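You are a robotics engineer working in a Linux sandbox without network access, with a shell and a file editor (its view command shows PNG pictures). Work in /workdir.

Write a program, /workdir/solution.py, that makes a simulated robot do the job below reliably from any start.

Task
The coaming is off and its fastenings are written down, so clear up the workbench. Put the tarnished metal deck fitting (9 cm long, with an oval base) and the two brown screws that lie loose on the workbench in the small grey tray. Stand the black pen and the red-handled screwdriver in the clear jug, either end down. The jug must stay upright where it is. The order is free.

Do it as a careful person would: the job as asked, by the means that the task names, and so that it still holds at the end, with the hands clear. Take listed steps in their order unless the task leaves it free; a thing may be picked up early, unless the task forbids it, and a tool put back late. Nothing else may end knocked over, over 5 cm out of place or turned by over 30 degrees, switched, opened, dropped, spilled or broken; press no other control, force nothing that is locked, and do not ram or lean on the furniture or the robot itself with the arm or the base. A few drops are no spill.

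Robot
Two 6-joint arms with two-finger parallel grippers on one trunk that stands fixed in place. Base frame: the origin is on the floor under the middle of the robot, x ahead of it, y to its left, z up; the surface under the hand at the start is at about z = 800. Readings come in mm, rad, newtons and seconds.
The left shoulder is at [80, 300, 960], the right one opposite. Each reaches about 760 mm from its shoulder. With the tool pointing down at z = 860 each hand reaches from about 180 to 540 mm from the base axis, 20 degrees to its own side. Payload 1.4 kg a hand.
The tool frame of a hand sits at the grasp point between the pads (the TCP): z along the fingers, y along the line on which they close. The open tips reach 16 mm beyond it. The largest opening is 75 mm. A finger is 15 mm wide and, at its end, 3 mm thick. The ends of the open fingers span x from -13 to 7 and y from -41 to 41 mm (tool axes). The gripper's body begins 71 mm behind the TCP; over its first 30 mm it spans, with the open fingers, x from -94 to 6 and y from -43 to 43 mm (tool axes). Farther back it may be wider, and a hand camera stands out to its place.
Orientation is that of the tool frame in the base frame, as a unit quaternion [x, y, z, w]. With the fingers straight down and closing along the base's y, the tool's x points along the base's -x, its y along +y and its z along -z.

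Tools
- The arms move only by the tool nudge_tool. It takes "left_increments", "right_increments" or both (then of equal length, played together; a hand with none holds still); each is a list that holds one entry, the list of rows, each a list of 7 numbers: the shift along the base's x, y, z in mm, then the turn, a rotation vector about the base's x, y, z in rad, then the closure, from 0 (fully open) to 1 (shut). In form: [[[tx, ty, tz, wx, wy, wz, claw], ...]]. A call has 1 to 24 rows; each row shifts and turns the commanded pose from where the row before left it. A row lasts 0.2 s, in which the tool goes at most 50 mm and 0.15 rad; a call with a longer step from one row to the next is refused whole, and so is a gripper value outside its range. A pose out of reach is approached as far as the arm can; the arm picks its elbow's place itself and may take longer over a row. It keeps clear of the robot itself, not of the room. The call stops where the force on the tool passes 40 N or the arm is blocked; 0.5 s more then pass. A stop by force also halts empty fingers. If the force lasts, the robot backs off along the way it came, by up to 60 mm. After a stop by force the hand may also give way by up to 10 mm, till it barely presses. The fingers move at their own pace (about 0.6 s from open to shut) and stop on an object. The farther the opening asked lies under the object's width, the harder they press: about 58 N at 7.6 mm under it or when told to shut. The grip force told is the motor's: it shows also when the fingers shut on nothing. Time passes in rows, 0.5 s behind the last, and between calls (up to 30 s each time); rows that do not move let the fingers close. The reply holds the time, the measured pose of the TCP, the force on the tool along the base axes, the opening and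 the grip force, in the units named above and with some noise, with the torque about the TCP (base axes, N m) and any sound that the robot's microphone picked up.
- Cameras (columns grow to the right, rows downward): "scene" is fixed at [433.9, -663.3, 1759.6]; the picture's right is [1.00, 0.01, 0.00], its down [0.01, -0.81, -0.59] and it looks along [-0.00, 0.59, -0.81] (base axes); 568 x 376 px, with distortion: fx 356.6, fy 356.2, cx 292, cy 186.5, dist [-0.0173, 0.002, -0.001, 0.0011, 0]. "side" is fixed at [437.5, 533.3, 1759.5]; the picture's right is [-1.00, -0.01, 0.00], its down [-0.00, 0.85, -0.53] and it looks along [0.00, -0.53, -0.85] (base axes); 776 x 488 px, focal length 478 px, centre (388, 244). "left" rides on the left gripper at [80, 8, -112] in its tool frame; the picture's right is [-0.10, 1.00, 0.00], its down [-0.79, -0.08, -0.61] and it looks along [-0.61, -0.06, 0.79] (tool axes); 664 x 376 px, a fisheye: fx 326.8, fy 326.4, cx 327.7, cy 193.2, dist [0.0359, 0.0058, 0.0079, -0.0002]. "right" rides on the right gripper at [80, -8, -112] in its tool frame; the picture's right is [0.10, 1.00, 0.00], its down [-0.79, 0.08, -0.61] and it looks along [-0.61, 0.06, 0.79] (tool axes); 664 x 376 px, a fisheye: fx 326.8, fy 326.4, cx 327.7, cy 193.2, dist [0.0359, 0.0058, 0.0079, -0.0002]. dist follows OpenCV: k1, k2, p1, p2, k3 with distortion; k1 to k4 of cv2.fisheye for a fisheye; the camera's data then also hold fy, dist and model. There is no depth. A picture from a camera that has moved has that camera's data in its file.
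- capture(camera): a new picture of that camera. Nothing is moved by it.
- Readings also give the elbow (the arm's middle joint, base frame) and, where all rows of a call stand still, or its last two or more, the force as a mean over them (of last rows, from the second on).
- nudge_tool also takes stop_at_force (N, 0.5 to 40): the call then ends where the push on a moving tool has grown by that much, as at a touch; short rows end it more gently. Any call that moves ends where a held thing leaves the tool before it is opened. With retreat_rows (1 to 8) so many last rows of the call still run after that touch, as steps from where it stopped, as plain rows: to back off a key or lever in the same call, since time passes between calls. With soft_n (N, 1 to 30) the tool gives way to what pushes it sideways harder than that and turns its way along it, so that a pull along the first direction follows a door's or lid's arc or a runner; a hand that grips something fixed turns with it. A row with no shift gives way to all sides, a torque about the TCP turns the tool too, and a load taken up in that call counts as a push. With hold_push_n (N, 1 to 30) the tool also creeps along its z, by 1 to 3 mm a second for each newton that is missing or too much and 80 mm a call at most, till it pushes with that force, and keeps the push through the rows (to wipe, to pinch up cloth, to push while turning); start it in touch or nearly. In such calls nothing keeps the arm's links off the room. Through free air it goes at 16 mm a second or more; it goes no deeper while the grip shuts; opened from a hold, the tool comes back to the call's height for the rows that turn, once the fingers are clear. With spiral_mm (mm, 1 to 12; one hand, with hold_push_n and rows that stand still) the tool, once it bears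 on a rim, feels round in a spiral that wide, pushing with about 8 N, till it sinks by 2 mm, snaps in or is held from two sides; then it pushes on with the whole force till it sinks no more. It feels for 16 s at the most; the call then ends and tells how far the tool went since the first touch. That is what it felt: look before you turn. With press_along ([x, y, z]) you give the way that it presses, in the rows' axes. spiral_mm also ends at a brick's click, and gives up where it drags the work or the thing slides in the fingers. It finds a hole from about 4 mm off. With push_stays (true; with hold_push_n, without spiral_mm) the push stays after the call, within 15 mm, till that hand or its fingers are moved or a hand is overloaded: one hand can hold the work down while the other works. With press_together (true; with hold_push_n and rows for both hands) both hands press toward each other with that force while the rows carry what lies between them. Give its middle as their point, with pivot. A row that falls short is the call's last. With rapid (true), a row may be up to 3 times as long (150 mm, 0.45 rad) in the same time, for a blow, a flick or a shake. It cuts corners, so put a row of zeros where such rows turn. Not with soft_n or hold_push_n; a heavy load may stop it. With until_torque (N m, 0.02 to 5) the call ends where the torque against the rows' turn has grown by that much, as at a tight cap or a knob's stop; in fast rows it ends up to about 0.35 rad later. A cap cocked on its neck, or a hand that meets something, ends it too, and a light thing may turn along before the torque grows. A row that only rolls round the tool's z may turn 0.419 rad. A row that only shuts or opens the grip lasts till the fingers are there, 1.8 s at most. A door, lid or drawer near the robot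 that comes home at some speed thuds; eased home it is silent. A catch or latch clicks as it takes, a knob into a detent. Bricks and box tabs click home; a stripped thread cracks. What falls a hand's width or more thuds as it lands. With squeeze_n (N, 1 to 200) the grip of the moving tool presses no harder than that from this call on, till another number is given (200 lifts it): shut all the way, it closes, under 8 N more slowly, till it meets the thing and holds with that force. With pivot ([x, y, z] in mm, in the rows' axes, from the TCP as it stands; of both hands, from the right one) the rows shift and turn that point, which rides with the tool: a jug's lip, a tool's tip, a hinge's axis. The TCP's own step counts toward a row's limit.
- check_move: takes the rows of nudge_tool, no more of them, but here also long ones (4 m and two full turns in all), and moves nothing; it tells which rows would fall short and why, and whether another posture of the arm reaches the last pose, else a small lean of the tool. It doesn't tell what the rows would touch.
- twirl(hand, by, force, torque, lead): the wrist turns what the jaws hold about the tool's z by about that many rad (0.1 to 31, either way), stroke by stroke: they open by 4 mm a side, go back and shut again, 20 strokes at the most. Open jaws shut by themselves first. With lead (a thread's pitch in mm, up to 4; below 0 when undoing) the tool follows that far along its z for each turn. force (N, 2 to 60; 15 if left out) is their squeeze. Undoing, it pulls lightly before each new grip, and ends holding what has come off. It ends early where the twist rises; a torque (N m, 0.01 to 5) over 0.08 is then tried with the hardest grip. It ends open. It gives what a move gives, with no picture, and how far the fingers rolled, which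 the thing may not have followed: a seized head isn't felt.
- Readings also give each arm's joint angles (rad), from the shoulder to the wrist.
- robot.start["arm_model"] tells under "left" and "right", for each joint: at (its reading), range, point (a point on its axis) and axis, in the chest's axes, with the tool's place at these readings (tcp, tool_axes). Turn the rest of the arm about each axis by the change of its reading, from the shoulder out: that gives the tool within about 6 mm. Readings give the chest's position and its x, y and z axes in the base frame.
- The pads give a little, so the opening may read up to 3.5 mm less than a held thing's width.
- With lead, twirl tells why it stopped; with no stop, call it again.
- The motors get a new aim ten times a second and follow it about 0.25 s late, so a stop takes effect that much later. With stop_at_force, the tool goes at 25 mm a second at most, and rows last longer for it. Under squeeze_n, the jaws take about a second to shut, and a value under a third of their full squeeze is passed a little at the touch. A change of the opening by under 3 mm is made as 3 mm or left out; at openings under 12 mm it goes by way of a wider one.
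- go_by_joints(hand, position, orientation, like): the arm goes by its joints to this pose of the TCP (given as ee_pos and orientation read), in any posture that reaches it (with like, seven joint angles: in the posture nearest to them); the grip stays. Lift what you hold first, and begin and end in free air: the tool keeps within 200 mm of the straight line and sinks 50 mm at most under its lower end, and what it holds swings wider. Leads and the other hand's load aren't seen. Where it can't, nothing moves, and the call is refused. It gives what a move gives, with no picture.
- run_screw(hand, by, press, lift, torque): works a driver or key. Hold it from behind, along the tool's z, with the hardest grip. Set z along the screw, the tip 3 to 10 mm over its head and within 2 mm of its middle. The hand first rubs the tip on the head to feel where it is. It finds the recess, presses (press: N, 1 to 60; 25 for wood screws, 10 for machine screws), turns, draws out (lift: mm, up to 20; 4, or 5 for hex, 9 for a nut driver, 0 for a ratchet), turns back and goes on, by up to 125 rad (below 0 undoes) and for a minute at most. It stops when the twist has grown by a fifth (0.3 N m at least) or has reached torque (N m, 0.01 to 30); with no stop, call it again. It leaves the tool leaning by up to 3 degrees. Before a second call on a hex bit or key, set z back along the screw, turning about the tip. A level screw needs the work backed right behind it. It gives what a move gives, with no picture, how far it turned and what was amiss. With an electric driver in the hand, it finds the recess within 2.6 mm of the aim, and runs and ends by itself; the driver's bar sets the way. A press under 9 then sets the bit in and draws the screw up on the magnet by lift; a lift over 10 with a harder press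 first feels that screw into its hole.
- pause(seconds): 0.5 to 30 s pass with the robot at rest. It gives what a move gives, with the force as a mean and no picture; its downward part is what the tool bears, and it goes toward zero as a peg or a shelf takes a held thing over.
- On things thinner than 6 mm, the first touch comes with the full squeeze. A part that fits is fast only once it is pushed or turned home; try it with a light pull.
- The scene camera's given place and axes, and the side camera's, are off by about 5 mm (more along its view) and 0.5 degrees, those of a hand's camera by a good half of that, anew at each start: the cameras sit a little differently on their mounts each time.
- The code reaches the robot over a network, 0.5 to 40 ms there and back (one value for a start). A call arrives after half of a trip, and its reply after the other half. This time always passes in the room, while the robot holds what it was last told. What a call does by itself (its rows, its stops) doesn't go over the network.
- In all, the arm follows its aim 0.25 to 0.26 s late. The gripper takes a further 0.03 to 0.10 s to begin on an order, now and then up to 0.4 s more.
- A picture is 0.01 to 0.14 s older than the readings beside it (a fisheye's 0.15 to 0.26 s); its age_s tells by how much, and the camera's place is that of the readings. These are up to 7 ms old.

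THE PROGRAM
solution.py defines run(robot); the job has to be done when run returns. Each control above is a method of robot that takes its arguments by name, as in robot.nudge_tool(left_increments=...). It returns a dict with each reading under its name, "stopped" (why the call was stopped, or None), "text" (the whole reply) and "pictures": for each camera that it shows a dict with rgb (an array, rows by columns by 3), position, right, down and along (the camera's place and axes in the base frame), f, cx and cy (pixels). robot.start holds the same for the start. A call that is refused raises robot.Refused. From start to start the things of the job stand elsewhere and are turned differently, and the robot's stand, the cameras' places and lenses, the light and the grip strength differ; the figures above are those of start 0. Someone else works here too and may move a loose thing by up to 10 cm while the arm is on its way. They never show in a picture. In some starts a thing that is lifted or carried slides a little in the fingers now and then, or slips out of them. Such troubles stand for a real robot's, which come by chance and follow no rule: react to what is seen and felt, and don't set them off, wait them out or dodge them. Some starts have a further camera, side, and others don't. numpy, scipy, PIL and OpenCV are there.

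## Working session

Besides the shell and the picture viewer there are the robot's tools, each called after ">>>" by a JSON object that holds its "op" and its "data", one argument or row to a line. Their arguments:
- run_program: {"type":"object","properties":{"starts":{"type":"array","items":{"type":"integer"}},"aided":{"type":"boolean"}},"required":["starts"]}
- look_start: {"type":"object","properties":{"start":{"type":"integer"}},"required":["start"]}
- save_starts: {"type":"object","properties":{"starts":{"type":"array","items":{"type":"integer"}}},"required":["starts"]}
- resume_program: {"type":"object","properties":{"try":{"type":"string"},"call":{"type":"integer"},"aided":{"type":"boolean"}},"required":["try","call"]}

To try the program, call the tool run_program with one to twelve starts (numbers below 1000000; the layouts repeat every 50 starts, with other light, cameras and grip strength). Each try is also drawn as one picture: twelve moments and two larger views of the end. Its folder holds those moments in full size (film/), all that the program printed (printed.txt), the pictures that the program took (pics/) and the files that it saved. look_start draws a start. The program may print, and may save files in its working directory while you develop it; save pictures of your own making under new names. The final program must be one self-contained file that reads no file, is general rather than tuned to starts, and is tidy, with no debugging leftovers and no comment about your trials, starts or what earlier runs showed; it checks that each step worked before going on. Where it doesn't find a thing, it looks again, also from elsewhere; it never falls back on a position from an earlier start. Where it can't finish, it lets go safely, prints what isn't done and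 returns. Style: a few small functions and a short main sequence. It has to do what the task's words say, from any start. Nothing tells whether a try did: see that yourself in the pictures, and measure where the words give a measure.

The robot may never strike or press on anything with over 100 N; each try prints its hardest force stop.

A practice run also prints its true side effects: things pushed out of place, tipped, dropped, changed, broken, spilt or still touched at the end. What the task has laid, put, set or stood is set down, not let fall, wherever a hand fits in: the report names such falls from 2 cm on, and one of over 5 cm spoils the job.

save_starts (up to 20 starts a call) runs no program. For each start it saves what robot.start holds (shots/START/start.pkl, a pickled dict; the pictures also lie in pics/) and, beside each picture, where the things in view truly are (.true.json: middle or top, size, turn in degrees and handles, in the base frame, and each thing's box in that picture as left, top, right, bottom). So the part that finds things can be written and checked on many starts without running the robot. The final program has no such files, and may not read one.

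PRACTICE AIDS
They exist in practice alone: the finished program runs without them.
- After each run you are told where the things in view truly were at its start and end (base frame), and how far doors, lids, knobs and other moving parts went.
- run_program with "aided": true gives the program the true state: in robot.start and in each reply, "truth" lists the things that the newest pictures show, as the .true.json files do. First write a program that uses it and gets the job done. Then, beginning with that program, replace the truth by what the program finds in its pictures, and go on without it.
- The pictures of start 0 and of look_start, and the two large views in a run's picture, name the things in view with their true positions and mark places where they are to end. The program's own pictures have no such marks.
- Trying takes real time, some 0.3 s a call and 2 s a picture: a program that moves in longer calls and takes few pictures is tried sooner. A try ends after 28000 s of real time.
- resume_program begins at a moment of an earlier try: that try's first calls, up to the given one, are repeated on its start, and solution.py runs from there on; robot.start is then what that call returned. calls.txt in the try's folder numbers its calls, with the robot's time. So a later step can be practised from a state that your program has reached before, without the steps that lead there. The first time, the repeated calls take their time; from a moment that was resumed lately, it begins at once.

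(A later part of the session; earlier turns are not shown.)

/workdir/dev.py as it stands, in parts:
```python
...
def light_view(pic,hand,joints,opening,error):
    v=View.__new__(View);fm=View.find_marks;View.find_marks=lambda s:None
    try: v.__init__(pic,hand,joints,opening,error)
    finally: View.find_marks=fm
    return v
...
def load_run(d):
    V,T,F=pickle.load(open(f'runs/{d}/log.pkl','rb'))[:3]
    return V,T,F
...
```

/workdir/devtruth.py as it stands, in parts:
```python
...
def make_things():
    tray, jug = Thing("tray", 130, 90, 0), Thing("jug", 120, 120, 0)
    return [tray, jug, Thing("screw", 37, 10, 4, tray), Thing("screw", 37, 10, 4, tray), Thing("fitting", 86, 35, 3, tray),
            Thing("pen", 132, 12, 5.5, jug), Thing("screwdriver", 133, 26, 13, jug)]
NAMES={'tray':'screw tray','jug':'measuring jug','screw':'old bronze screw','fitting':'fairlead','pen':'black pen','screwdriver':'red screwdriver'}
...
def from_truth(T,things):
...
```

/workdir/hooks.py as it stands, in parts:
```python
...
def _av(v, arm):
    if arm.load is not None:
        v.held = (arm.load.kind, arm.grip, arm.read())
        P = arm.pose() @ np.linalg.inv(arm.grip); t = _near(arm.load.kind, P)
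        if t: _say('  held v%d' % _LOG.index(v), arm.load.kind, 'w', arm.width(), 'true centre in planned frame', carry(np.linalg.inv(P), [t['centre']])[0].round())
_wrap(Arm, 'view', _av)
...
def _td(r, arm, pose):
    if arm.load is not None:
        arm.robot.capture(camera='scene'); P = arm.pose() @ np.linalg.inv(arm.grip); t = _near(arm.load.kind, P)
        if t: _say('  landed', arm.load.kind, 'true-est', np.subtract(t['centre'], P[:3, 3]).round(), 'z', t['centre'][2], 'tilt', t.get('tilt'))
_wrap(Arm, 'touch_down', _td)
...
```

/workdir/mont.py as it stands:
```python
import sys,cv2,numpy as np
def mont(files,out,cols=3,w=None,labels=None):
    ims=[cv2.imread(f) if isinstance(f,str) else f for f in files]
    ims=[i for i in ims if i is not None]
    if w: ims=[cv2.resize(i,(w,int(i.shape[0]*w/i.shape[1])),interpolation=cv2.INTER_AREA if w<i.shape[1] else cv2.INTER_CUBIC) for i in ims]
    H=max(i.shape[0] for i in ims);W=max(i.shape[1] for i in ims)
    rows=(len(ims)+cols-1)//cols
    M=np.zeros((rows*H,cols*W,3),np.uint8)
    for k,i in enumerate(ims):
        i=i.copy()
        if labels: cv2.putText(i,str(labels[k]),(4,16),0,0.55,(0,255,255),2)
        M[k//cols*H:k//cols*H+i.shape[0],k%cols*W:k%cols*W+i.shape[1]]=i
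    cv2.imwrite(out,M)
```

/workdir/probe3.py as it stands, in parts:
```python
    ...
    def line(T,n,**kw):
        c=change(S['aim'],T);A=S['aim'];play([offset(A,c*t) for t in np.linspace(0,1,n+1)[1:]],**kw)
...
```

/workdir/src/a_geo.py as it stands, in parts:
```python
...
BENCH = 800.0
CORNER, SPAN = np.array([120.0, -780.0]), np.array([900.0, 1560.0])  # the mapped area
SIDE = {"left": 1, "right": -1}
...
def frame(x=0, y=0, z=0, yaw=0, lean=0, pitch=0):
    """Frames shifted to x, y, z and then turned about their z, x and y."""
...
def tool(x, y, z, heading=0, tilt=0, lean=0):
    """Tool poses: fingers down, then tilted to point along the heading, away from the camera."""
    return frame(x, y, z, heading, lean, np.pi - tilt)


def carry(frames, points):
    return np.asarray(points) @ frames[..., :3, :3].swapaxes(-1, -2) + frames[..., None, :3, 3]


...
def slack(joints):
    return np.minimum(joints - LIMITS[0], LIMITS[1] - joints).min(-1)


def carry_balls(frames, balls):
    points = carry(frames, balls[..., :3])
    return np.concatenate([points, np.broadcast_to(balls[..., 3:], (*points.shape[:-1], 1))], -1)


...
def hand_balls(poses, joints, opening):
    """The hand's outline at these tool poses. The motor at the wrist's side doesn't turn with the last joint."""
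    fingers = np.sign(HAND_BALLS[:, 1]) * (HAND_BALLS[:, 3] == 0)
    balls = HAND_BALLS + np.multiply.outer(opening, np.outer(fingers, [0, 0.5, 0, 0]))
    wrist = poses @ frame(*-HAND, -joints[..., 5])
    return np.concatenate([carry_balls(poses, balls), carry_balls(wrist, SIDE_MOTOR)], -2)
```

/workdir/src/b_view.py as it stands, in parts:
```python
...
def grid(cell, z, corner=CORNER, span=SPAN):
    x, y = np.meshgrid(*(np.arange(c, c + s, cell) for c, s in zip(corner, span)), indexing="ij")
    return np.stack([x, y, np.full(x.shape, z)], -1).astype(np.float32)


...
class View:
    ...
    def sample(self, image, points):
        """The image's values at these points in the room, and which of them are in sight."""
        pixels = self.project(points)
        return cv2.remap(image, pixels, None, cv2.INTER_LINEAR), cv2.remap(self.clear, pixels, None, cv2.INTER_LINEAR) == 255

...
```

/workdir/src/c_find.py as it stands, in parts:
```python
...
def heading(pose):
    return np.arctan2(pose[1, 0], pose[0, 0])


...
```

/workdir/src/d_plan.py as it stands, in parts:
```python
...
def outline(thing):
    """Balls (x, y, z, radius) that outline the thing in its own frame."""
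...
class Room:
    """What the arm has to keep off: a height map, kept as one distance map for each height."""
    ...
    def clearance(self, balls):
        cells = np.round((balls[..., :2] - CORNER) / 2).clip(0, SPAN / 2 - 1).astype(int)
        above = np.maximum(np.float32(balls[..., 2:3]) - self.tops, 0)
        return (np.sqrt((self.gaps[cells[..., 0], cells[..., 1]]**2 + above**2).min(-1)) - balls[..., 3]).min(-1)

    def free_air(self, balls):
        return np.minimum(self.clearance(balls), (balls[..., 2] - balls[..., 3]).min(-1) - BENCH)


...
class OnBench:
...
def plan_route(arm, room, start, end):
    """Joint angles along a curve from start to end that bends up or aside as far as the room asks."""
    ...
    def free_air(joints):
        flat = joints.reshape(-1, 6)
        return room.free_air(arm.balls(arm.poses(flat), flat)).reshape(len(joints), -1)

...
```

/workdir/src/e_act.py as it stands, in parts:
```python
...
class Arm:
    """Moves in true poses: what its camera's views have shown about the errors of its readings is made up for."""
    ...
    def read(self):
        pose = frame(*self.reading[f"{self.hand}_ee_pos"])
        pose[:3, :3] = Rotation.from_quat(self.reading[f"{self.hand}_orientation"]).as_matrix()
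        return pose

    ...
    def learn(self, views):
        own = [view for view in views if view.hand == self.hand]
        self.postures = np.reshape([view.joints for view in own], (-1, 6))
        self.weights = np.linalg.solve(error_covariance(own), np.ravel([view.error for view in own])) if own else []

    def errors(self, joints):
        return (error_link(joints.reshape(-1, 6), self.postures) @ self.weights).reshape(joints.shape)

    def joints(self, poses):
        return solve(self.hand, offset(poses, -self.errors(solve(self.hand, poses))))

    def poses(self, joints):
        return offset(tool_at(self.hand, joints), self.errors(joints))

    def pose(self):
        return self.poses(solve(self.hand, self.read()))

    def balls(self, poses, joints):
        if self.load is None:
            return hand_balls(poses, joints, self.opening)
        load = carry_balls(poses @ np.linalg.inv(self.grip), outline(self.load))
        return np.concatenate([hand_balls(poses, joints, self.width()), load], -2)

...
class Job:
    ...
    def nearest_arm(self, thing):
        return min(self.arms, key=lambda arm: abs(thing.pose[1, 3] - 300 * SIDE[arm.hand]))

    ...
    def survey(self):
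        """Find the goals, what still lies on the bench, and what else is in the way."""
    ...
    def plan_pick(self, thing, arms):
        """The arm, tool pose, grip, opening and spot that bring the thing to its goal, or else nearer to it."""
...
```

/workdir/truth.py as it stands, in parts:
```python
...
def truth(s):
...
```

View /workdir/v/a.png

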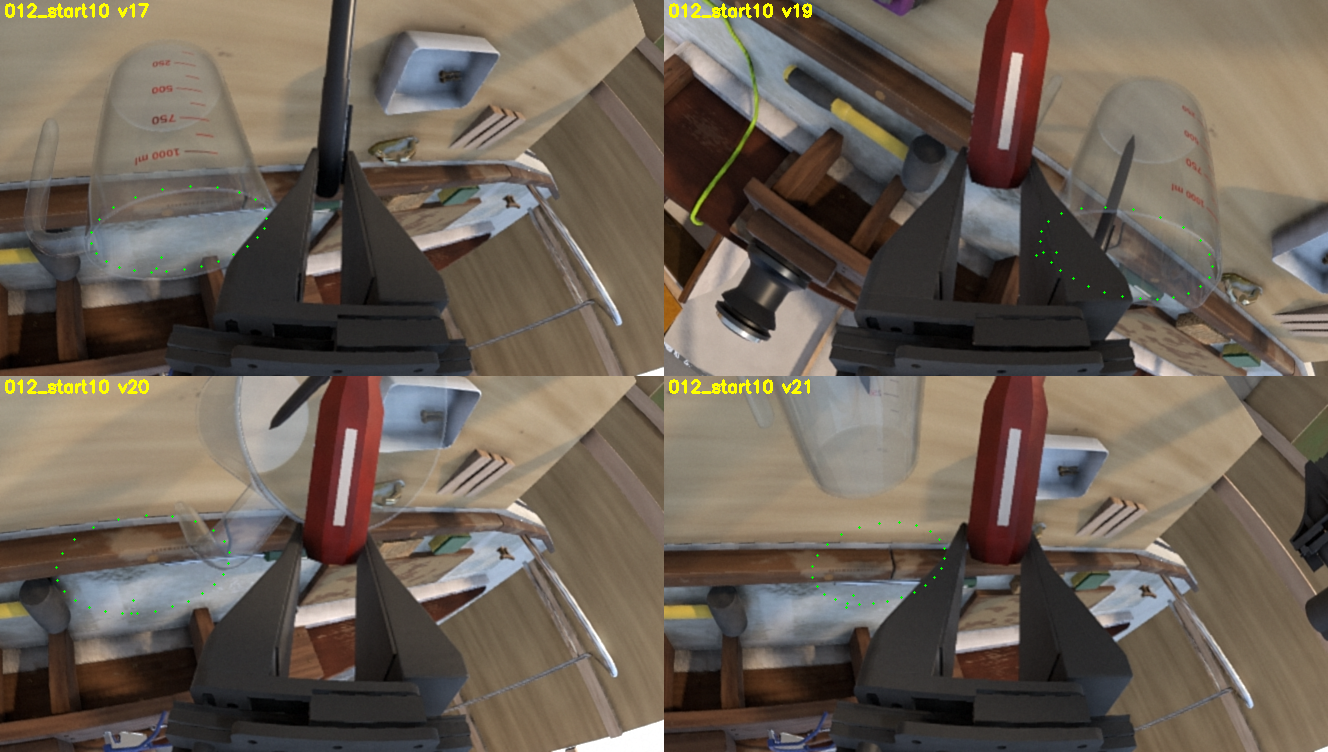

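```bash
cd /workdir; cat > t21.py <<'EOF'
from dev import *
exec(open('src/e_act.py').read())
V,T,F=load_run('012_start10')
views=[light_view(*v) for v in V[:20]]
arm=Arm.__new__(Arm);arm.hand='right';arm.learn(views)
things=make_things();cl=from_truth(T[0][1],things)
jug=things[1];jug.pose=frame(598,-76,800,np.radians(-11))
arm.load=things[6];arm.grip=T[20][2][1];arm.reading={'right_gripper_width':25.4}
room=Room(things[:2]+[things[4]],cl)
s=arm.joints(tool(615,-65,1123,np.radians(35),np.radians(56)));e=V[20][2]
print(s,e,slack(s))
print('err at start',arm.errors(s),'at end',arm.errors(e), V[20][4])
r=plan_route(arm,room,s,e)
P=arm.poses(r);tip=carry(P@np.linalg.inv(arm.grip),[(66,0,0)])[:,0]
fr=room.free_air(arm.balls(P,r))
for p,t,f,q in zip(P,tip,fr,r): print(p[:3,3].round(),t.round(),np.hypot(*(t[:2]-jug.pose[:2,3])).round(),f.round(),q)
EOF
python3 t21.py
```

```text
[ 0.36  0.9   0.23  0.98 -0.23 -0.16] [ 0.45  0.78  0.75  1.04 -0.35  0.28] -0.21774635261825795
err at start [-0.02  0.07 -0.03 -0.33 -5.6  -1.47] at end [-0.04  0.06 -0.03  0.87 -8.22 -2.45] [-0.04  0.06 -0.03  0.44 -9.77 -3.78]
[ 614.  -66. 1122.] [597. -77. 998.] 2.0 73.0 [ 0.36  0.9   0.23  0.98 -0.23 -0.16]
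[ 587.  -49. 1118.] [561. -62. 995.] 39.0 53.0 [ 0.4   0.83  0.34  1.01 -0.24 -0.14]
[ 563.  -37. 1110.] [528. -51. 990.] 74.0 46.0 [ 0.43  0.77  0.45  1.03 -0.25 -0.12]
[ 541.  -29. 1099.] [498. -45. 982.] 105.0 52.0 [ 0.46  0.72  0.54  1.05 -0.26 -0.1 ]
[ 522.  -24. 1087.] [471. -42. 973.] 132.0 65.0 [ 0.48  0.68  0.62  1.06 -0.27 -0.08]
[ 505.  -21. 1073.] [447. -41. 963.] 155.0 81.0 [ 0.49  0.65  0.7   1.07 -0.27 -0.05]
[ 491.  -20. 1059.] [427. -42. 953.] 175.0 91.0 [ 0.51  0.63  0.76  1.08 -0.28 -0.03]
[ 480.  -20. 1044.] [409. -43. 943.] 192.0 96.0 [ 0.51  0.62  0.82  1.09 -0.28 -0.01]
[ 472.  -22. 1030.] [395. -45. 933.] 206.0 92.0 [ 0.52  0.62  0.87  1.1  -0.28  0.01]
[ 465.  -23. 1016.] [383. -46. 924.] 217.0 87.0 [ 0.52  0.62  0.91  1.1  -0.29  0.03]
[ 461.  -26. 1003.] [374. -48. 915.] 225.0 80.0 [ 0.51  0.63  0.94  1.1  -0.29  0.06]
[459. -28. 992.] [369. -49. 907.] 231.0 76.0 [ 0.51  0.64  0.96  1.1  -0.29  0.08]
[459. -29. 981.] [365. -49. 900.] 234.0 70.0 [ 0.5   0.66  0.97  1.1  -0.3   0.1 ]
[461. -31. 973.] [364. -47. 894.] 235.0 63.0 [ 0.5   0.68  0.98  1.09 -0.3   0.12]
[464. -31. 967.] [366. -45. 889.] 234.0 56.0 [ 0.49  0.7   0.97  1.09 -0.31  0.14]
[469. -31. 963.] [370. -42. 886.] 230.0 50.0 [ 0.48  0.71  0.96  1.08 -0.31  0.17]
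[476. -30. 963.] [377. -37. 886.] 224.0 45.0 [ 0.47  0.73  0.93  1.07 -0.32  0.19]
[484. -28. 966.] [386. -31. 888.] 217.0 42.0 [ 0.47  0.75  0.9   1.07 -0.32  0.21]
[493. -24. 973.] [396. -23. 893.] 209.0 40.0 [ 0.46  0.76  0.86  1.06 -0.33  0.23]
[502. -19. 985.] [408. -14. 902.] 200.0 44.0 [ 0.46  0.77  0.81  1.05 -0.34  0.25]
[ 511.  -13. 1003.] [420.  -2. 917.] 192.0 53.0 [ 0.45  0.78  0.75  1.04 -0.35  0.28]
```

```bash
cd /workdir; cat truth.py | head -30; cat sub.py; grep -h "held\|landed" runs/01[12]_*/events.txt | awk '{$1="";print}' | sed 's/true centre in planned frame//; s/v[0-9]* //' | sort -k1,2 -s | cut -c1-80 | awk '{k=$1" "$2; $1="";$2=""; a[k]=a[k] ";" $0} END{for(k in a) print k, a[k]}' | tr -s ' ' | sed 's/\. / /g; s/\.\]/]/g; s/true-est //g'
```

```text
import json,glob,pickle,sys
def truth(s):
    seen={}
    out=[]
    for f in sorted(glob.glob(f'shots/{s}/pics/*.true.json')):
        for t in json.load(open(f))['things']:
            k=(t['name'],tuple(t.get('centre',[])))
            if k not in seen:
                seen[k]=1; out.append(t)
    return out
if __name__=='__main__':
  for s in map(int,sys.argv[1:]):
    d=pickle.load(open(f'shots/{s}/start.pkl','rb'))
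    print('==',s,list(d['pictures']),d['left_ee_pos'],d['right_ee_pos'],d['chest position'], 'scene',d['pictures']['scene']['position'],d['pictures']['scene']['rgb'].shape,d['pictures']['left']['rgb'].shape,d['pictures']['left']['f'])
    for t in sorted(truth(s),key=lambda t:t['name']):
        if any(k in t['name'] for k in ['cord','plug','button']): continue
        print('   ',t['name'],t.get('centre'),t.get('size'),t.get('yaw'),t.get('tilt'),t.get('foot_top_z'),t.get('handles',''))
def sub(p,pairs):
    s=open(p).read()
    for a,b in pairs:
        assert a in s,(p,a)
        s=s.replace(a,b)
    open(p,'w').write(s)
landed pen ; [ 5 1 -11] z 869.0 tilt 80; [16 -0 -1] z 807.0 tilt 90; [ 8 -4 -11] z 869.0 tilt 90; [-1 0 1] z 869.0 tilt 78; [ 2 -0 3] z 806.0 tilt 4; [-4 2 1] z 868.0 tilt 77; [ 2 3 -0] z 807.0 tilt 1; [ 0 -1 -3] z 869.0 tilt 78; [ 2 -6 -3] z 806.0 tilt 2; [ 2 -3 -8] z 869.0 tilt 80
held screw ; w 3.6 [-5 1 -5]; w 3.6 [ 1 1 -1]; w 3.2 [-9 4 -2]; w 3.8 [7 1 2]; w 3.8 [ 0 -0 3]; w 3.8 [ 1 -1 4]; w 3.7 [-2 -0 4]; w 3.7 [-2 0 2]; w 3.8 [ 1 -3 -2]; w 3.6 [ 1 -2 0]; w 3.5 [-3 4 -5]; w 3.8 [-0 3 -2]; w 3.6 [-3 -1 -3]; w 3.8 [-3 -5 -1]; w 3.7 [ -0 1 -14]; w 3.7 [-2 -1 -5]; w 3.7 [-6 1 -8]; w 3.8 [ 4 -3 -2]; w 3.8 [ 5 -0 3]; w 3.7 [-0 -0 -1]; w 7.9 [-5 4 -1]; w 8.4 [ 9 -0 -2]; w 3.6 [-4 -2 0]; w 3.6 [-1 -4 -5]; w 3.6 [-3 -1 -4]; w 3.7 [ 2 3 -12]; w 3.5 [-7 3 -4]; w 3.5 [ 2 -3 -3]; w 3.5 [-0 -2 1]; w 3.8 [-2 -3 -1]; w 3.8 [-3 1 -1]
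TROUBLE touch_down ; stopped in row 5 (left hand): the held thing left the tool;
landed screw ; [4 4 0] z 809.0 tilt 32; [ 2 1 -8] z 808.0 tilt 39; [-1 8 5] z 810.0 tilt 8; [ 3 -2 4] z 817.0 tilt 7; [-2 1 -2] z 809.0 tilt 10; [-2 4 -2] z 809.0 tilt 51; [-0 1 2] z 809.0 tilt 16; [-1 -3 4] z 815.0 tilt 43; [ 2 -1 -2] z 808.0 tilt 152; [-1 1 2] z 810.0 tilt 22; [-2 4 -1] z 808.0 tilt 81; [ 3 0 -0] z 809.0 tilt 23
held pen ; w 10.4 [ 6 -4 3]; w 12.6 [ 1 -0 2]; w 9.9 [-6 0 -0]; w 9.7 [-9 7 -2]; w 12.6 [-2 -1 -1]; w 12.8 [-3 -2 0]; w 12.8 [ 1 3 -3]; w 12.7 [-0 7 -6]; w 10.0 [-3 -1 -7]; w 12.6 [-1 -1 -2]; w 12.8 [-2 -1 0]; w 12.8 [ 1 4 -3]; w 12.4 [ 0 -1 -4]
TROUBLE follow ; stopped in row 6 (right hand): the held thing left the tool; the; stopped in row 1 (right hand): the held thing left the tool; the; stopped in row 5 (right hand): the held thing left the tool; the
landed screwdriver ; [ 4 -1 -20] z 870.0 tilt 81; [ 4 -3 21] z 832.0 tilt 17; [ 4 -0 -3] z 813.0 tilt 1; [ 7 -1 -16] z 870.0 tilt 87; [-3 -2 -6] z 869.0 tilt 79; [2 4 2] z 813.0 tilt 88; [-2 2 3] z 868.0 tilt 92; [ 2 -0 -9] z 869.0 tilt 78; [ 3 0 -1] z 813.0 tilt 0; [ 1 -2 -12] z 870.0 tilt 81
held fitting ; w 29.6 [ 2 2 17]; w 31.6 [-3 0 15]; w 27.3 [-13 2 18]; w 10.9 [16 16 15]; w 10.9 [13 18 15]; w 10.9 [12 21 17]; w 11.9 [7 9 9]; w 11.6 [ 5 12 9]; w 29.3 [-1 -1 12]; w 12.5 [-4 -4 11]; w 27.3 [ 2 0 18]; w 29.8 [-0 4 14]; w 29.3 [-2 -5 8]; w 29.3 [-3 1 15]
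STOPPED stopped ; in row 5 (left hand): the held thing left the tool; the command; in row 6 (right hand): the held thing left the tool; the comman; in row 1 (right hand): the held thing left the tool; the comman; in row 5 (right hand): the held thing left the tool; the comman; in row 2 (right hand): the held thing left the tool; the comman; in row 9 (right hand): the held thing left the tool; the comman
landed fitting ; [-2 -8 17] z 821.0 tilt 5; [-0 -0 21] z 830.0 tilt 12; [8 2 7] z 826.0 tilt 15; [-0 0 16] z 832.0 tilt 2; [ 0 6 20] z 831.0 tilt 3; [-2 1 16] z 821.0 tilt 2; [-0 3 17] z 825.0 tilt 4
held screwdriver ; w 25.2 [ 4 0 -2]; w 25.4 [2 1 0]; w 25.4 [ 2 -1 0]; w 26.0 [7 7 1]; w 26.4 [ 7 9 -6]; w 26.2 [ 7 5 -6]; w 26.2 [ 7 0 -6]; w 25.1 [ 6 5 -4]; w 25.1 [ 7 4 -8]; w 25.1 [ 6 1 -3]; w 25.4 [ 8 -4 -5]; w 25.4 [ 8 1 -5]; w 25.4 [ 7 1 -6]; w 25.4 [ 6 1 -4]; w 25.4 [ 6 1 -6]; w 25.3 [ 6 6 -8]; w 24.8 [ 7 1 -2]; w 0.0 [ 43 79 -100]; w 25.3 [-0 3 -3]; w 26.4 [ 6 -3 -4]; w 25.4 [ 8 8 -5]
```

```bash
cd /workdir; sed -n '/fitting/,$p' runs/012_start4/events.txt | sed -n '/plan_pick pen/,$p' | cut -c1-170 | head -60
```

```text
 221.5 plan_pick pen right (685,-288,818|h20 t39 l-15) open 51 OnBench [1214.6, 21.9]
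 231.4 find pen v19 0.66 (703,-275|-127) off(-1,-1,-1) z806 reg 0.5deg 4.9mm
 231.4 plan_pick pen right (675,-304,819|h47 t26 l-20) open 52 OnBench [8432.1, 23.7]
 239.1   touch high 15.7 miss [2.1 0.5] [-0.  -0.6  0. ] Fz 2.7 w 52.0
 240.4   grip 24 -> w 24.0 f 0
 241.9   resink z 829.4
 243.3   grip 0 -> w 9.2 f 58
 245.1   rose w 9.2 z 920
 245.1 plan_put OnBench (463,-183,819|h113 t26 l-20) 12.2 clear 42
 247.3 STOPPED stopped in row 2 (right hand): the force on the tool passed its limit at 40 N (the readings are from after the stop); the commanded pose is now the measure
 247.3 TROUBLE follow stopped in row 2 (right hand): the force on the tool passed its limit at 40 N (the readings are from after the stop); the commanded pose is now the 
 247.3 plan_put OnBench (472,-167,819|h116 t26 l-22) 12.3 clear 37
 254.7 STOPPED stopped in row 2 (right hand): the held thing left the tool; the commanded pose is now the measured one
 254.7 TEXT heard: thud
 259.4   touch high 2.5 miss [1.8 0.1] [ 0.  -0.9 -0. ] Fz 6.4 w 0.0
 259.4    MOVED black pen [ 476. -128.  807.] by 271
 259.4   landed pen true-est [16. -0. -1.] z 807.0 tilt 90
 260.8   grip 14 -> w 13.9 f 0
 262.6   rose w 13.9 z 887
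 262.6 plan_pick pen right (432,-76,817|h115 t-16 l-1) open 52 InJug [5.5, 12.3]
 267.9    MOVED black pen [ 480. -126.  807.] by 4
 267.9 find pen v20 0.73 (474,-123|-49) off(-6,3,-0) z807 reg 0.3deg 1.0mm
 270.8 find pen v21 0.71 (475,-125|-51) off(-5,1,-2) z807 reg 0.3deg 1.0mm
 270.8 plan_pick pen right (439,-80,817|h123 t-14 l2) open 49 InJug [5.2, 12.3]
 280.3   touch high 3.1 miss [0.7 0.2] [-0.1 -0.5  0.1] Fz 4.4 w 48.9
 281.7   grip 24 -> w 24.0 f 0
 283.2   resink z 819.6
 284.6   grip 0 -> w 10.0 f 58
 286.3   rose w 10.0 z 881
 286.3 plan_put InJug (651,-45,929|h20 t63 l-0) 3.1 clear 10
 293.0    MOVED black pen [ 566. -193.  920.] by 157
 293.0   held v22 pen w 10.0 true centre in planned frame [-3. -1. -7.]
 293.0 find jug v22 0.62 (629,-49|-11) off(0,1,-0) z872 reg 0.6deg 2.2mm
 293.0 plan_put InJug (651,-41,929|h22 t63 l-0) 3.1 clear 10
 304.1   touch high 9.2 miss [2.4 2.1] [ 0.9 -1.6  0.2] Fz 3.4 w 10.0
 304.1    MOVED black pen [662. -43. 869.] by 185
 304.1   landed pen true-est [  8.  -4. -11.] z 869.0 tilt 90
 305.5   grip 24 -> w 24.0 f 0
 308.3   rose w 24.0 z 1089
 308.3 plan_pick screwdriver right (432,-293,816|h32 t-0 l0) open 64 OnBench [15.6, 12.2]
 314.5    MOVED black pen [663. -39. 869.] by 4
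 314.5 find screwdriver v23 1.23 (433,-294|-151) off(0,0,-2) z813 reg 0.4deg 1.4mm
 314.5 plan_pick screwdriver right (441,-290,816|h29 t0 l1) open 64 OnBench [17.1, 12.3]
 323.9   touch high 0.5 miss [1.3 1. ] [-0.1 -0.2 -0.1] Fz 5.3 w 63.4
 325.3   grip 38 -> w 38.7 f 1
 326.8   resink z 816.3
 328.2   grip 0 -> w 25.3 f 58
 329.9   rose w 25.3 z 880
 329.9 plan_put OnBench (449,-387,816|h86 t0 l1) 12.2 clear 77
 338.4   touch high 2.6 miss [1.4 0.2] [ 0.1  0.2 -0.1] Fz 4.9 w 25.3
 338.4    MOVED red screwdriver [ 453. -397.  813.] by 105
 338.4   landed screwdriver true-est [ 4. -0. -3.] z 813.0 tilt 1
 339.6   grip 39 -> w 39.1 f 0
 341.4   rose w 39.3 z 885
 341.4 plan_pick screwdriver right (453,-337,817|h84 t-25 l0) open 66 InJug [11.9, 12.2]
 346.2 find screwdriver v24 1.24 (450,-396|-96) off(-3,1,-1) z813 reg 0.3deg 1.5mm
 346.2 plan_pick screwdriver right (456,-336,817|h86 t-24 l-0) open 57 InJug [11.8, 12.3]
 356.1   touch high 1.8 miss [-1.3  0.1] [-0.7  0.   0.4] Fz 4.3 w 57.0
 357.4   grip 38 -> w 37.9 f 0
 359.0   resink z 818.5
```

```bash
cd /workdir; cat > t22.py <<'EOF'
# offline planner check on true layouts (no hand errors)
from dev import *
from truth import truth
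exec(open('src/e_act.py').read())
def mkjob(s):
    job=Job.__new__(Job);job.arms=[]
    for h in SIDE:
        a=Arm.__new__(Arm);a.hand=h;a.learn([]);a.load=None;a.opening=75;job.arms.append(a)
    job.things=make_things();job.loose=job.things[2:];job.clutter=from_truth(truth(s),job.things)
    return job
def tf(T): return '(%.0f,%.0f,%.0f|h%.0f t%.0f l%.0f)' % (*T[:3, 3], np.degrees(np.arctan2(-T[0, 1], T[1, 1])), np.degrees(np.arctan2(-T[2, 0], -T[2, 2])), np.degrees(np.arcsin(T[2, 1])))
if __name__=='__main__':
  kinds=sys.argv[1].split(',');_s=search;C=[]
  def search(*a,**k):
    r=_s(*a,**k);C.append(r);return r
  for s in (map(int,sys.argv[2:]) if sys.argv[2:] else range(40)):
    job=mkjob(s)
    for th in job.loose:
        if th.kind not in kinds: continue
        C.clear();arms=list({job.nearest_arm(th),job.nearest_arm(th.goal)})
        try: arm,pose,grip,op,spot=job.plan_pick(th,arms);txt=f'{arm.hand[0]} {tf(pose)} {type(spot).__name__} sl {slack(arm.joints(pose)):.2f} {slack(arm.joints(frame(z=70)@pose)):.2f} cl {job.room().clearance(hand_balls(pose,arm.joints(pose),op)):.0f}'
        except Trouble: txt='FAIL'
        print(s,th.kind,th.pose[:2,3].round(),round(np.degrees(heading(th.pose))),txt,[round(c[1]) for c in C],flush=True)
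EOF
export OMP_NUM_THREADS=1 OPENBLAS_NUM_THREADS=1; (python3 t22.py fitting $(seq 0 19) > o1.txt &  python3 t22.py fitting $(seq 20 39) > o2.txt; wait); cat o1.txt o2.txt | tr -s ' '
```

```text
0 fitting [644. 199.] -139 l (625,185,817|h34 t36 l-3) InTray sl 0.52 0.30 cl 17 [8, 13]
1 fitting [529. -3.] 176 l (509,2,820|h-19 t27 l-10) InTray sl 0.81 0.65 cl 8 [26, 15, 20, 20]
2 fitting [617. 30.] 94 l (611,53,818|h-62 t39 l5) InTray sl 0.48 0.26 cl 14 [12, 16]
3 fitting [654. 137.] 153 l (633,145,817|h-12 t33 l1) InTray sl 0.47 0.24 cl 16 [9, 13]
4 fitting [704. 210.] -131 l (689,199,822|h45 t40 l-20) InTray sl 0.43 0.22 cl 10 [25, 27]
5 fitting [663. 121.] 37 l (651,117,819|h19 t39 l-10) InTray sl 0.45 0.24 cl 10 [16, 19]
6 fitting [712. 164.] 43 l (690,153,820|h16 t43 l-14) InTray sl 0.41 0.21 cl 12 [25, 28]
7 fitting [518. 143.] 95 l (517,151,817|h-88 t10 l2) InTray sl 0.54 0.30 cl 17 [5, 10]
8 fitting [672. 146.] -78 l (662,167,818|h-51 t42 l7) InTray sl 0.47 0.27 cl 12 [15, 19]
9 fitting [660. 189.] -137 l (640,174,818|h34 t39 l-7) InTray sl 0.53 0.34 cl 15 [9, 14]
10 fitting [666. 235.] -72 l (655,252,819|h-41 t35 l7) InTray sl 0.48 0.25 cl 12 [14, 22]
11 fitting [660. 211.] -55 l (644,229,819|h-47 t35 l6) InTray sl 0.54 0.34 cl 17 [9, 13]
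12 fitting [578. 128.] -100 l (578,147,821|h-95 t23 l11) InTray sl 0.60 0.38 cl 15 [10, 12]
13 fitting [541. 111.] -123 l (540,113,818|h-123 t1 l7) InTray sl 0.35 0.31 cl 16 [7, 11]
14 fitting [477. 51.] -117 l (483,66,818|h-114 t23 l4) InTray sl 0.52 0.33 cl 17 [6, 11]
15 fitting [601. 167.] 100 l (597,175,820|h-76 t23 l10) InTray sl 0.54 0.30 cl 15 [10, 15]
16 fitting [556. 150.] -73 l (550,167,818|h-73 t15 l4) InTray sl 0.60 0.35 cl 16 [5, 11]
17 fitting [651. 104.] 43 l (631,91,819|h26 t40 l-9) InTray sl 0.47 0.25 cl 15 [12, 17]
18 fitting [587. 220.] -159 l (578,217,817|h17 t22 l0) InTray sl 0.64 0.44 cl 17 [5, 11]
19 fitting [581. 57.] 80 l (581,80,818|h-77 t33 l4) InTray sl 0.46 0.21 cl 13 [12, 16]
20 fitting [628. 180.] -59 l (616,198,819|h-59 t31 l5) InTray sl 0.52 0.29 cl 15 [8, 12]
21 fitting [503. 75.] 2 l (501,75,818|h2 t20 l-2) InTray sl 0.83 0.60 cl 16 [5, 10]
22 fitting [577. 112.] 118 l (570,122,818|h-59 t23 l3) InTray sl 0.54 0.31 cl 17 [5, 11]
23 fitting [611. 18.] -32 l (593,29,818|h-22 t37 l-5) InTray sl 0.60 0.43 cl 14 [10, 14]
24 fitting [671. 120.] -63 l (658,135,818|h-36 t39 l6) InTray sl 0.47 0.26 cl 12 [15, 21]
25 fitting [523. 187.] -67 l (526,178,818|h-70 t6 l3) InTray sl 0.52 0.27 cl 17 [4, 10]
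26 fitting [550. 85.] 117 l (540,104,817|h-62 t21 l0) InTray sl 0.60 0.38 cl 19 [5, 11]
27 fitting [464. 131.] 127 l (453,146,817|h-57 t15 l-1) InTray sl 0.85 0.61 cl 17 [4, 11]
28 fitting [652. 210.] 150 l (633,221,817|h-31 t33 l-1) InTray sl 0.52 0.31 cl 18 [6, 12]
29 fitting [620. 66.] -124 l (603,50,820|h35 t41 l-12) InTray sl 0.49 0.28 cl 13 [14, 25]
30 fitting [564. 39.] -90 l (562,58,819|h-84 t31 l5) InTray sl 0.50 0.25 cl 17 [8, 13]
31 fitting [588. 23.] 29 l (566,14,818|h12 t35 l-4) InTray sl 0.51 0.30 cl 14 [10, 18]
32 fitting [593. 112.] -51 l (581,126,818|h-52 t26 l4) InTray sl 0.61 0.40 cl 17 [6, 11]
33 fitting [594. 276.] 132 l (588,281,818|h-47 t19 l3) InTray sl 0.52 0.27 cl 16 [5, 11]
34 fitting [652. 148.] 36 l (632,137,818|h24 t38 l-5) InTray sl 0.52 0.32 cl 17 [9, 13]
35 fitting [624. 247.] 136 l (619,250,818|h-40 t29 l4) InTray sl 0.58 0.37 cl 15 [7, 12]
36 fitting [622. 164.] 61 l (609,150,817|h27 t35 l-0) InTray sl 0.54 0.33 cl 8 [16, 19]
37 fitting [522. 152.] 112 l (515,171,817|h-68 t16 l-1) InTray sl 0.66 0.43 cl 16 [4, 10]
38 fitting [616. 81.] 141 l (598,94,817|h-33 t32 l1) InTray sl 0.60 0.41 cl 14 [7, 12]
39 fitting [644. 204.] 174 l (625,205,818|h0 t29 l2) InTray sl 0.50 0.27 cl 18 [6, 11]
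```

```bash
cd /workdir; cat > t23.py <<'EOF'
# perceived clutter of a run's first survey
from t22 import *
ims=[]
for d in sys.argv[1:]:
    V,T,F=load_run(d);s=int(d.split('start')[1]);job=mkjob(s%50);true_cl=job.clutter
    ids=F[0][1];views=[light_view(*V[i]) for i in ids]
    job.look_round=lambda: views
    for th in job.things: th.pose=None
    job.survey()
    for a in job.arms: a.learn(views)
    rgb=sum(v.sample(v.smooth,grid(2,BENCH))[0]*np.float32(v.sample(v.smooth,grid(2,BENCH))[1])[...,None] for v in views)/(sum(np.float32(v.sample(v.smooth,grid(2,BENCH))[1]) for v in views)[...,None]+.01)
    im=np.ascontiguousarray(rgb[...,::-1].astype(np.uint8))
    for cl,col in ((job.clutter,(0,0,255)),(true_cl,(0,255,0))):
        cv2.drawContours(im,cv2.findContours(np.uint8(cl),cv2.RETR_LIST,cv2.CHAIN_APPROX_NONE)[0],-1,col,1)
    for th in job.things:
        if th.pose is not None:
            for b in carry_balls(th.pose,outline(th))[::2]: cv2.circle(im,np.round((b[:2]-CORNER)/2).astype(int)[::-1].tolist(),1,(255,0,0),-1)
    ims.append(im[20:360,60:720][::-1,::-1]);print(d,job.bench)
mont(ims,'v/a.png',cols=2,labels=sys.argv[1:])
EOF
python3 t23.py 012_start10 012_start8 012_start4 012_start6
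```

```text
012_start10 [(np.float64(276.0), -600), (np.float64(700.0), 600)]
012_start8 [(np.float64(278.0), -600), (np.float64(696.0), 600)]
012_start4 [(np.float64(326.0), -600), (np.float64(750.0), 600)]
012_start6 [(np.float64(330.0), -600), (np.float64(750.0), 600)]
```

View /workdir/v/a.png

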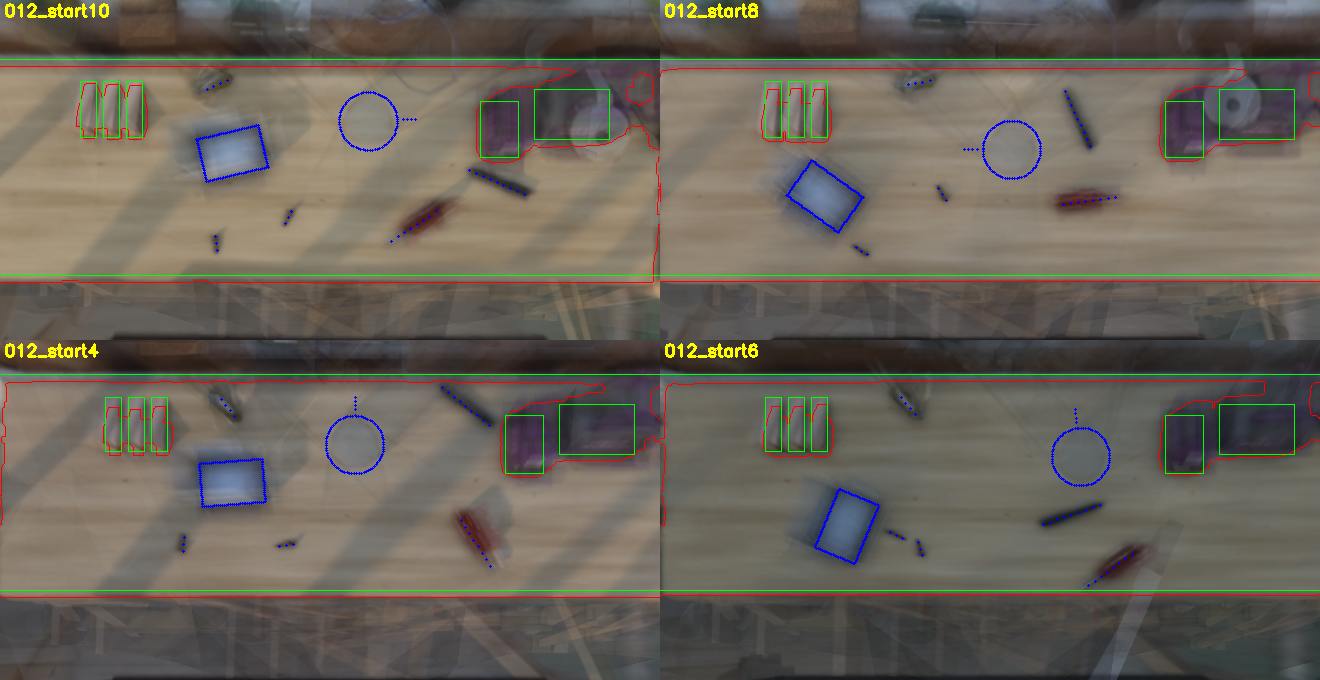

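```bash
cd /workdir; cat > t24.py <<'EOF'
# photo-consistency in the x-z plane (averaged along y) near the far edge
from dev import *
ims=[]
for d in sys.argv[1:]:
    V,T,F=load_run(d);views=[light_view(*v) for v in V]
    far=F[0][4][0][1][0]
    xs=np.arange(far-60,far+200,2.);ys=np.arange(-250,350,4.);zs=np.arange(900,680,-2.)
    out=[]
    for z in zs:
        P=np.stack([*np.meshgrid(xs,ys,indexing='ij'),np.full((len(xs),len(ys)),z)],-1).astype(np.float32)
        S=[v.sample(v.smooth,P) for v in views]
        c=np.array([np.log(s[0].astype(np.float32)+8)-v.wood for s,v in zip(S,views)]);w=np.array([s[1] for s in S])[...,None]
        m=(c*w).sum(0)/(w.sum(0)+.01);var=((np.abs(c-m))*w).sum(0).sum(-1)/(w.sum(0)[...,0]+.01)
        out.append(np.median(var,1))
    im=np.clip(np.array(out)*255,0,255).astype(np.uint8);im=cv2.applyColorMap(cv2.resize(im,None,fx=4,fy=4),cv2.COLORMAP_JET)
    cv2.line(im,(0,200),(520,200),(255,255,255),1);cv2.line(im,(120,0),(120,440),(255,255,255),1)
    ims.append(im)
mont(ims,'v/a.png',cols=2,labels=sys.argv[1:])
EOF
python3 t24.py 012_start10 012_start8; python3 - <<'EOF'
import cv2
a=cv2.imread('/workdir/v/a.png');b=cv2.imread('/workdir/shots/10/pics/000_scene.png');print(a.shape,b.shape)
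b=cv2.resize(b[40:260,150:560],(a.shape[1],int(220*a.shape[1]/410)),interpolation=cv2.INTER_CUBIC)
import numpy as np
cv2.imwrite('/workdir/v/a.png',np.r_[a,b])
EOF
```

```text
(440, 1040, 3) (376, 568, 3)
```

View /workdir/v/a.png

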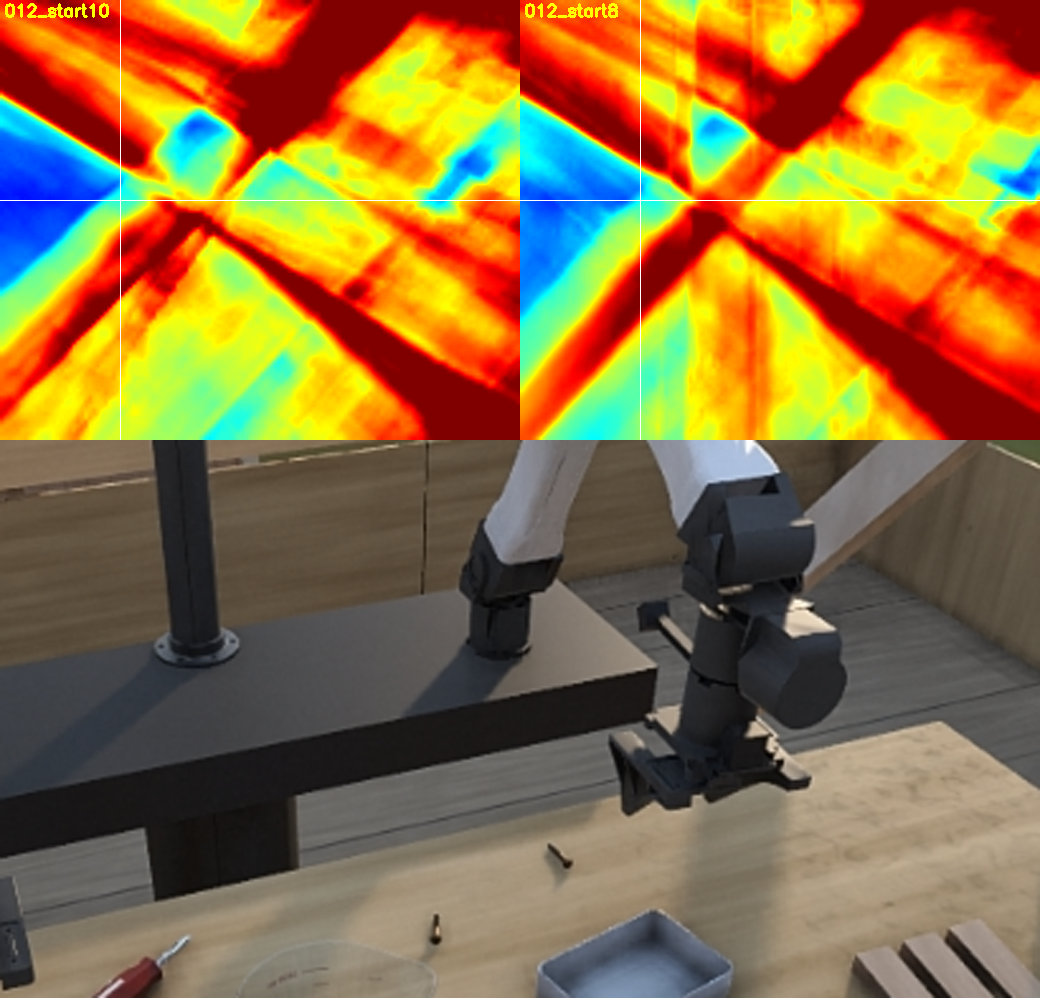

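```bash
cd /workdir
for d in runs/009_* runs/01[012]_*; do python3 - $d <<'EOF'
import sys,re
d=sys.argv[1]
try: L=open(d+'/events.txt').read().split('\n')
except: sys.exit()
for i,l in enumerate(L):
    m=re.search(r'find (\w+) v(\d+) ([-\d.]+) \(([-\d]+),([-\d]+)',l)
    if 'MOVED' in l and 'tray' in l: print(d[5:],l.strip())
EOF
done; grep -l "" runs/012_start9/printed.txt; cat runs/012_start9/printed.txt; cat t11.py | head -40; cat s3.py
```

```text
011_start0 121.6    MOVED screw tray [435. 310. 816.] by 4
011_start2 193.2    MOVED screw tray [356. 169. 816.] by 9
011_start2 467.1    MOVED screw tray [352. 170. 816.] by 4
011_start3 106.8    MOVED screw tray [453. 239. 816.] by 10
011_start4 152.2    MOVED screw tray [548. 193. 816.] by 4
011_start4 249.4    MOVED screw tray [555. 188. 816.] by 7
011_start6 144.9    MOVED screw tray [466. 291. 816.] by 5
011_start7 71.5    MOVED screw tray [330. 263. 816.] by 86
011_start7 156.3    MOVED screw tray [334. 264. 816.] by 4
011_start8 144.5    MOVED screw tray [442. 321. 816.] by 7
012_start8 142.3    MOVED screw tray [445. 321. 816.] by 6
from dev import *
for s in (map(int,sys.argv[1:]) if sys.argv[1:] else starts2()):
    V,T=load2(s);true=make_things();from_truth(T,true);things=make_things();t0=time.time()
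    odd=mosaic(V,'odd',grid(2,BENCH));x0,x1=bench_extent(odd);found=[];out=[]
    for i in (0,6,1,5,4,2,3):
        th=things[i];sc,th.pose=locate(th,V,found,(x0,-560),(x1-x0,1120));found.append(th)
        if th.kind=='jug': th.pose=frame(*th.pose[:3,3],handle_direction(th,V))
        tr=min([t for t in true if t.kind==th.kind],key=lambda t:np.linalg.norm(t.pose[:2,3]-th.pose[:2,3]))
        per=360 if th.kind in('jug','pen','screwdriver') else 180
        out.append([th.kind[:1]+th.kind[-1],sc,0,*(th.pose[:2,3]-tr.pose[:2,3]),(np.degrees(heading(th.pose)-heading(tr.pose))+per/2)%per-per/2])
    t1=time.time()-t0
    for o,th in zip(out,found): o[2]=locate(th,V,found,(x0,-560),(x1-x0,1120))[0]
    print(s,'%.0fs'%t1,int(x0),int(x1-x0),' '.join('%s %.2f/%.2f(%.0f,%.0f,%.0f)'%tuple(o) for o in out),flush=True)
from dev import *
ims=[];labs=[]
for d in sys.argv[2:]:
    V,T,F=load_run(d)
    for k,ids,(sc,pose),_,_ in F:
        if k==sys.argv[1] and len(ids)==1:
            i=ids[0];v=light_view(*V[i]);S=2
            im=cv2.resize(V[i][0]['rgb'][...,::-1],None,fx=S,fy=S,interpolation=cv2.INTER_CUBIC)
            im=(255*(im/255.)**0.7).astype(np.uint8)
            t=min([t for t in T[i][1] if t['name']==NAMES[k]] or [None],key=lambda t:t and np.linalg.norm(pose[:3,3]-t['centre']))
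            if not t: continue
            P=frame(*t['centre'][:2],803,np.radians(t['yaw']))
            draw_thing(im,v,k,P,(0,0,255),S);draw_thing(im,v,k,pose,(0,255,0),S)
            c=(v.project(P[None,:3,3]+[0,0,15])[0]*S).astype(int);im=cv2.copyMakeBorder(im,300,300,300,300,0)
            ims.append(im[c[1]+150:c[1]+450,c[0]+150:c[0]+450]);labs.append(f'{d[4:]} v{i} {sc:.2f}')
mont(ims,'v/a.png',cols=4,labels=labs)
```

```bash
cd /workdir; cat > dist.py <<'EOF'
# when did things lying on the bench move without being held?
from dev import *
for d in sys.argv[1:]:
    d=os.path.basename(d)
    try: V,T,F=load_run(d)
    except Exception as e: continue
    ev=open(f'runs/{d}/events.txt').read().split('\n');last={}
    grips=[float(l.split()[0]) for l in ev if 'grip 0 ' in l]
    first={}
    for i,(t,tr,held) in enumerate(T):
        for n in NAMES.values():
            cs=[np.array(x['centre']) for x in tr or [] if x['name']==n]
            K=first.setdefault(n,[])
            for c in cs:
                near=[k for k in K if np.linalg.norm(k[0]-c)<15]
                if near: near[0][1]=(i,t);continue
                full=len(K)>=(2 if 'bronze' in n else 1)
                if full:
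                    k=min(K,key=lambda k:np.linalg.norm(k[0]-c))
                    if abs(k[0][2]-c[2])<3 and c[2]<825 and np.linalg.norm(k[0]-c)<110 and not any(k[1][1]<g<t for g in grips[:0]):
                        print(d,n,k[0][:2],'->',c[:2],'last seen',k[1],'moved at',(i,t),V[i][1],'grips',[g for g in grips if k[1][1]<g<t])
                K.append([c,(i,t)])
EOF
python3 dist.py runs/009_* runs/01[012]_* runs/007_* 2>&1 | cut -c1-170
```

```text
Traceback (most recent call last):
  File "/workdir/dist.py", line 10, in <module>
    for i,(t,tr,held) in enumerate(T):
          ^^^^^^^^^^^
ValueError: not enough values to unpack (expected 3, got 2)
```

```bash
cd /workdir; sed -i 's/for i,(t,tr,held) in enumerate(T):/for i,(t,tr,*held) in enumerate(T):/' dist.py; python3 dist.py runs/009_* runs/01[012]_* 2>&1 | cut -c1-170
```

```text
009_start0 old bronze screw [417. 348.] -> [432. 341.] last seen (16, 121.0) moved at (16, 121.0) left grips []
009_start2 old bronze screw [486. -55.] -> [468.   6.] last seen (14, 90.4) moved at (15, 106.1) left grips []
011_start0 old bronze screw [432.  45.] -> [363. 114.] last seen (11, 42.9) moved at (12, 73.0) left grips []
011_start0 old bronze screw [426. 335.] -> [440. 346.] last seen (17, 157.4) moved at (17, 157.4) left grips []
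011_start0 old bronze screw [426. 335.] -> [410. 332.] last seen (18, 179.5) moved at (19, 202.4) right grips []
011_start2 old bronze screw [383.  29.] -> [312. -11.] last seen (12, 72.9) moved at (13, 89.8) left grips [83.3]
011_start2 old bronze screw [375. 185.] -> [361. 220.] last seen (19, 175.2) moved at (20, 193.2) right grips []
011_start2 red screwdriver [ 363. -170.] -> [ 347. -272.] last seen (23, 276.3) moved at (25, 317.6) right grips [288.5]
011_start3 old bronze screw [491. 240.] -> [475. 247.] last seen (16, 154.3) moved at (16, 154.3) left grips []
011_start3 black pen [ 628. -356.] -> [ 651. -349.] last seen (20, 203.9) moved at (21, 222.0) right grips [215.3]
011_start5 old bronze screw [544. 146.] -> [486. 163.] last seen (12, 71.2) moved at (14, 110.6) left grips [83.2]
012_start10 black pen [ 478. -331.] -> [ 520. -266.] last seen (16, 148.5) moved at (24, 260.8) left grips [161.3, 204.0]
012_start4 red screwdriver [ 433. -294.] -> [ 453. -397.] last seen (23, 314.5) moved at (24, 346.2) right grips [328.2]
012_start6 old bronze screw [445. 183.] -> [396. 220.] last seen (13, 83.6) moved at (14, 102.1) left grips []
012_start8 old bronze screw [468. 353.] -> [448. 336.] last seen (16, 142.3) moved at (16, 142.3) left grips []
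012_start9 old bronze screw [449. 245.] -> [432. 229.] last seen (16, 137.4) moved at (16, 137.4) left grips []
```

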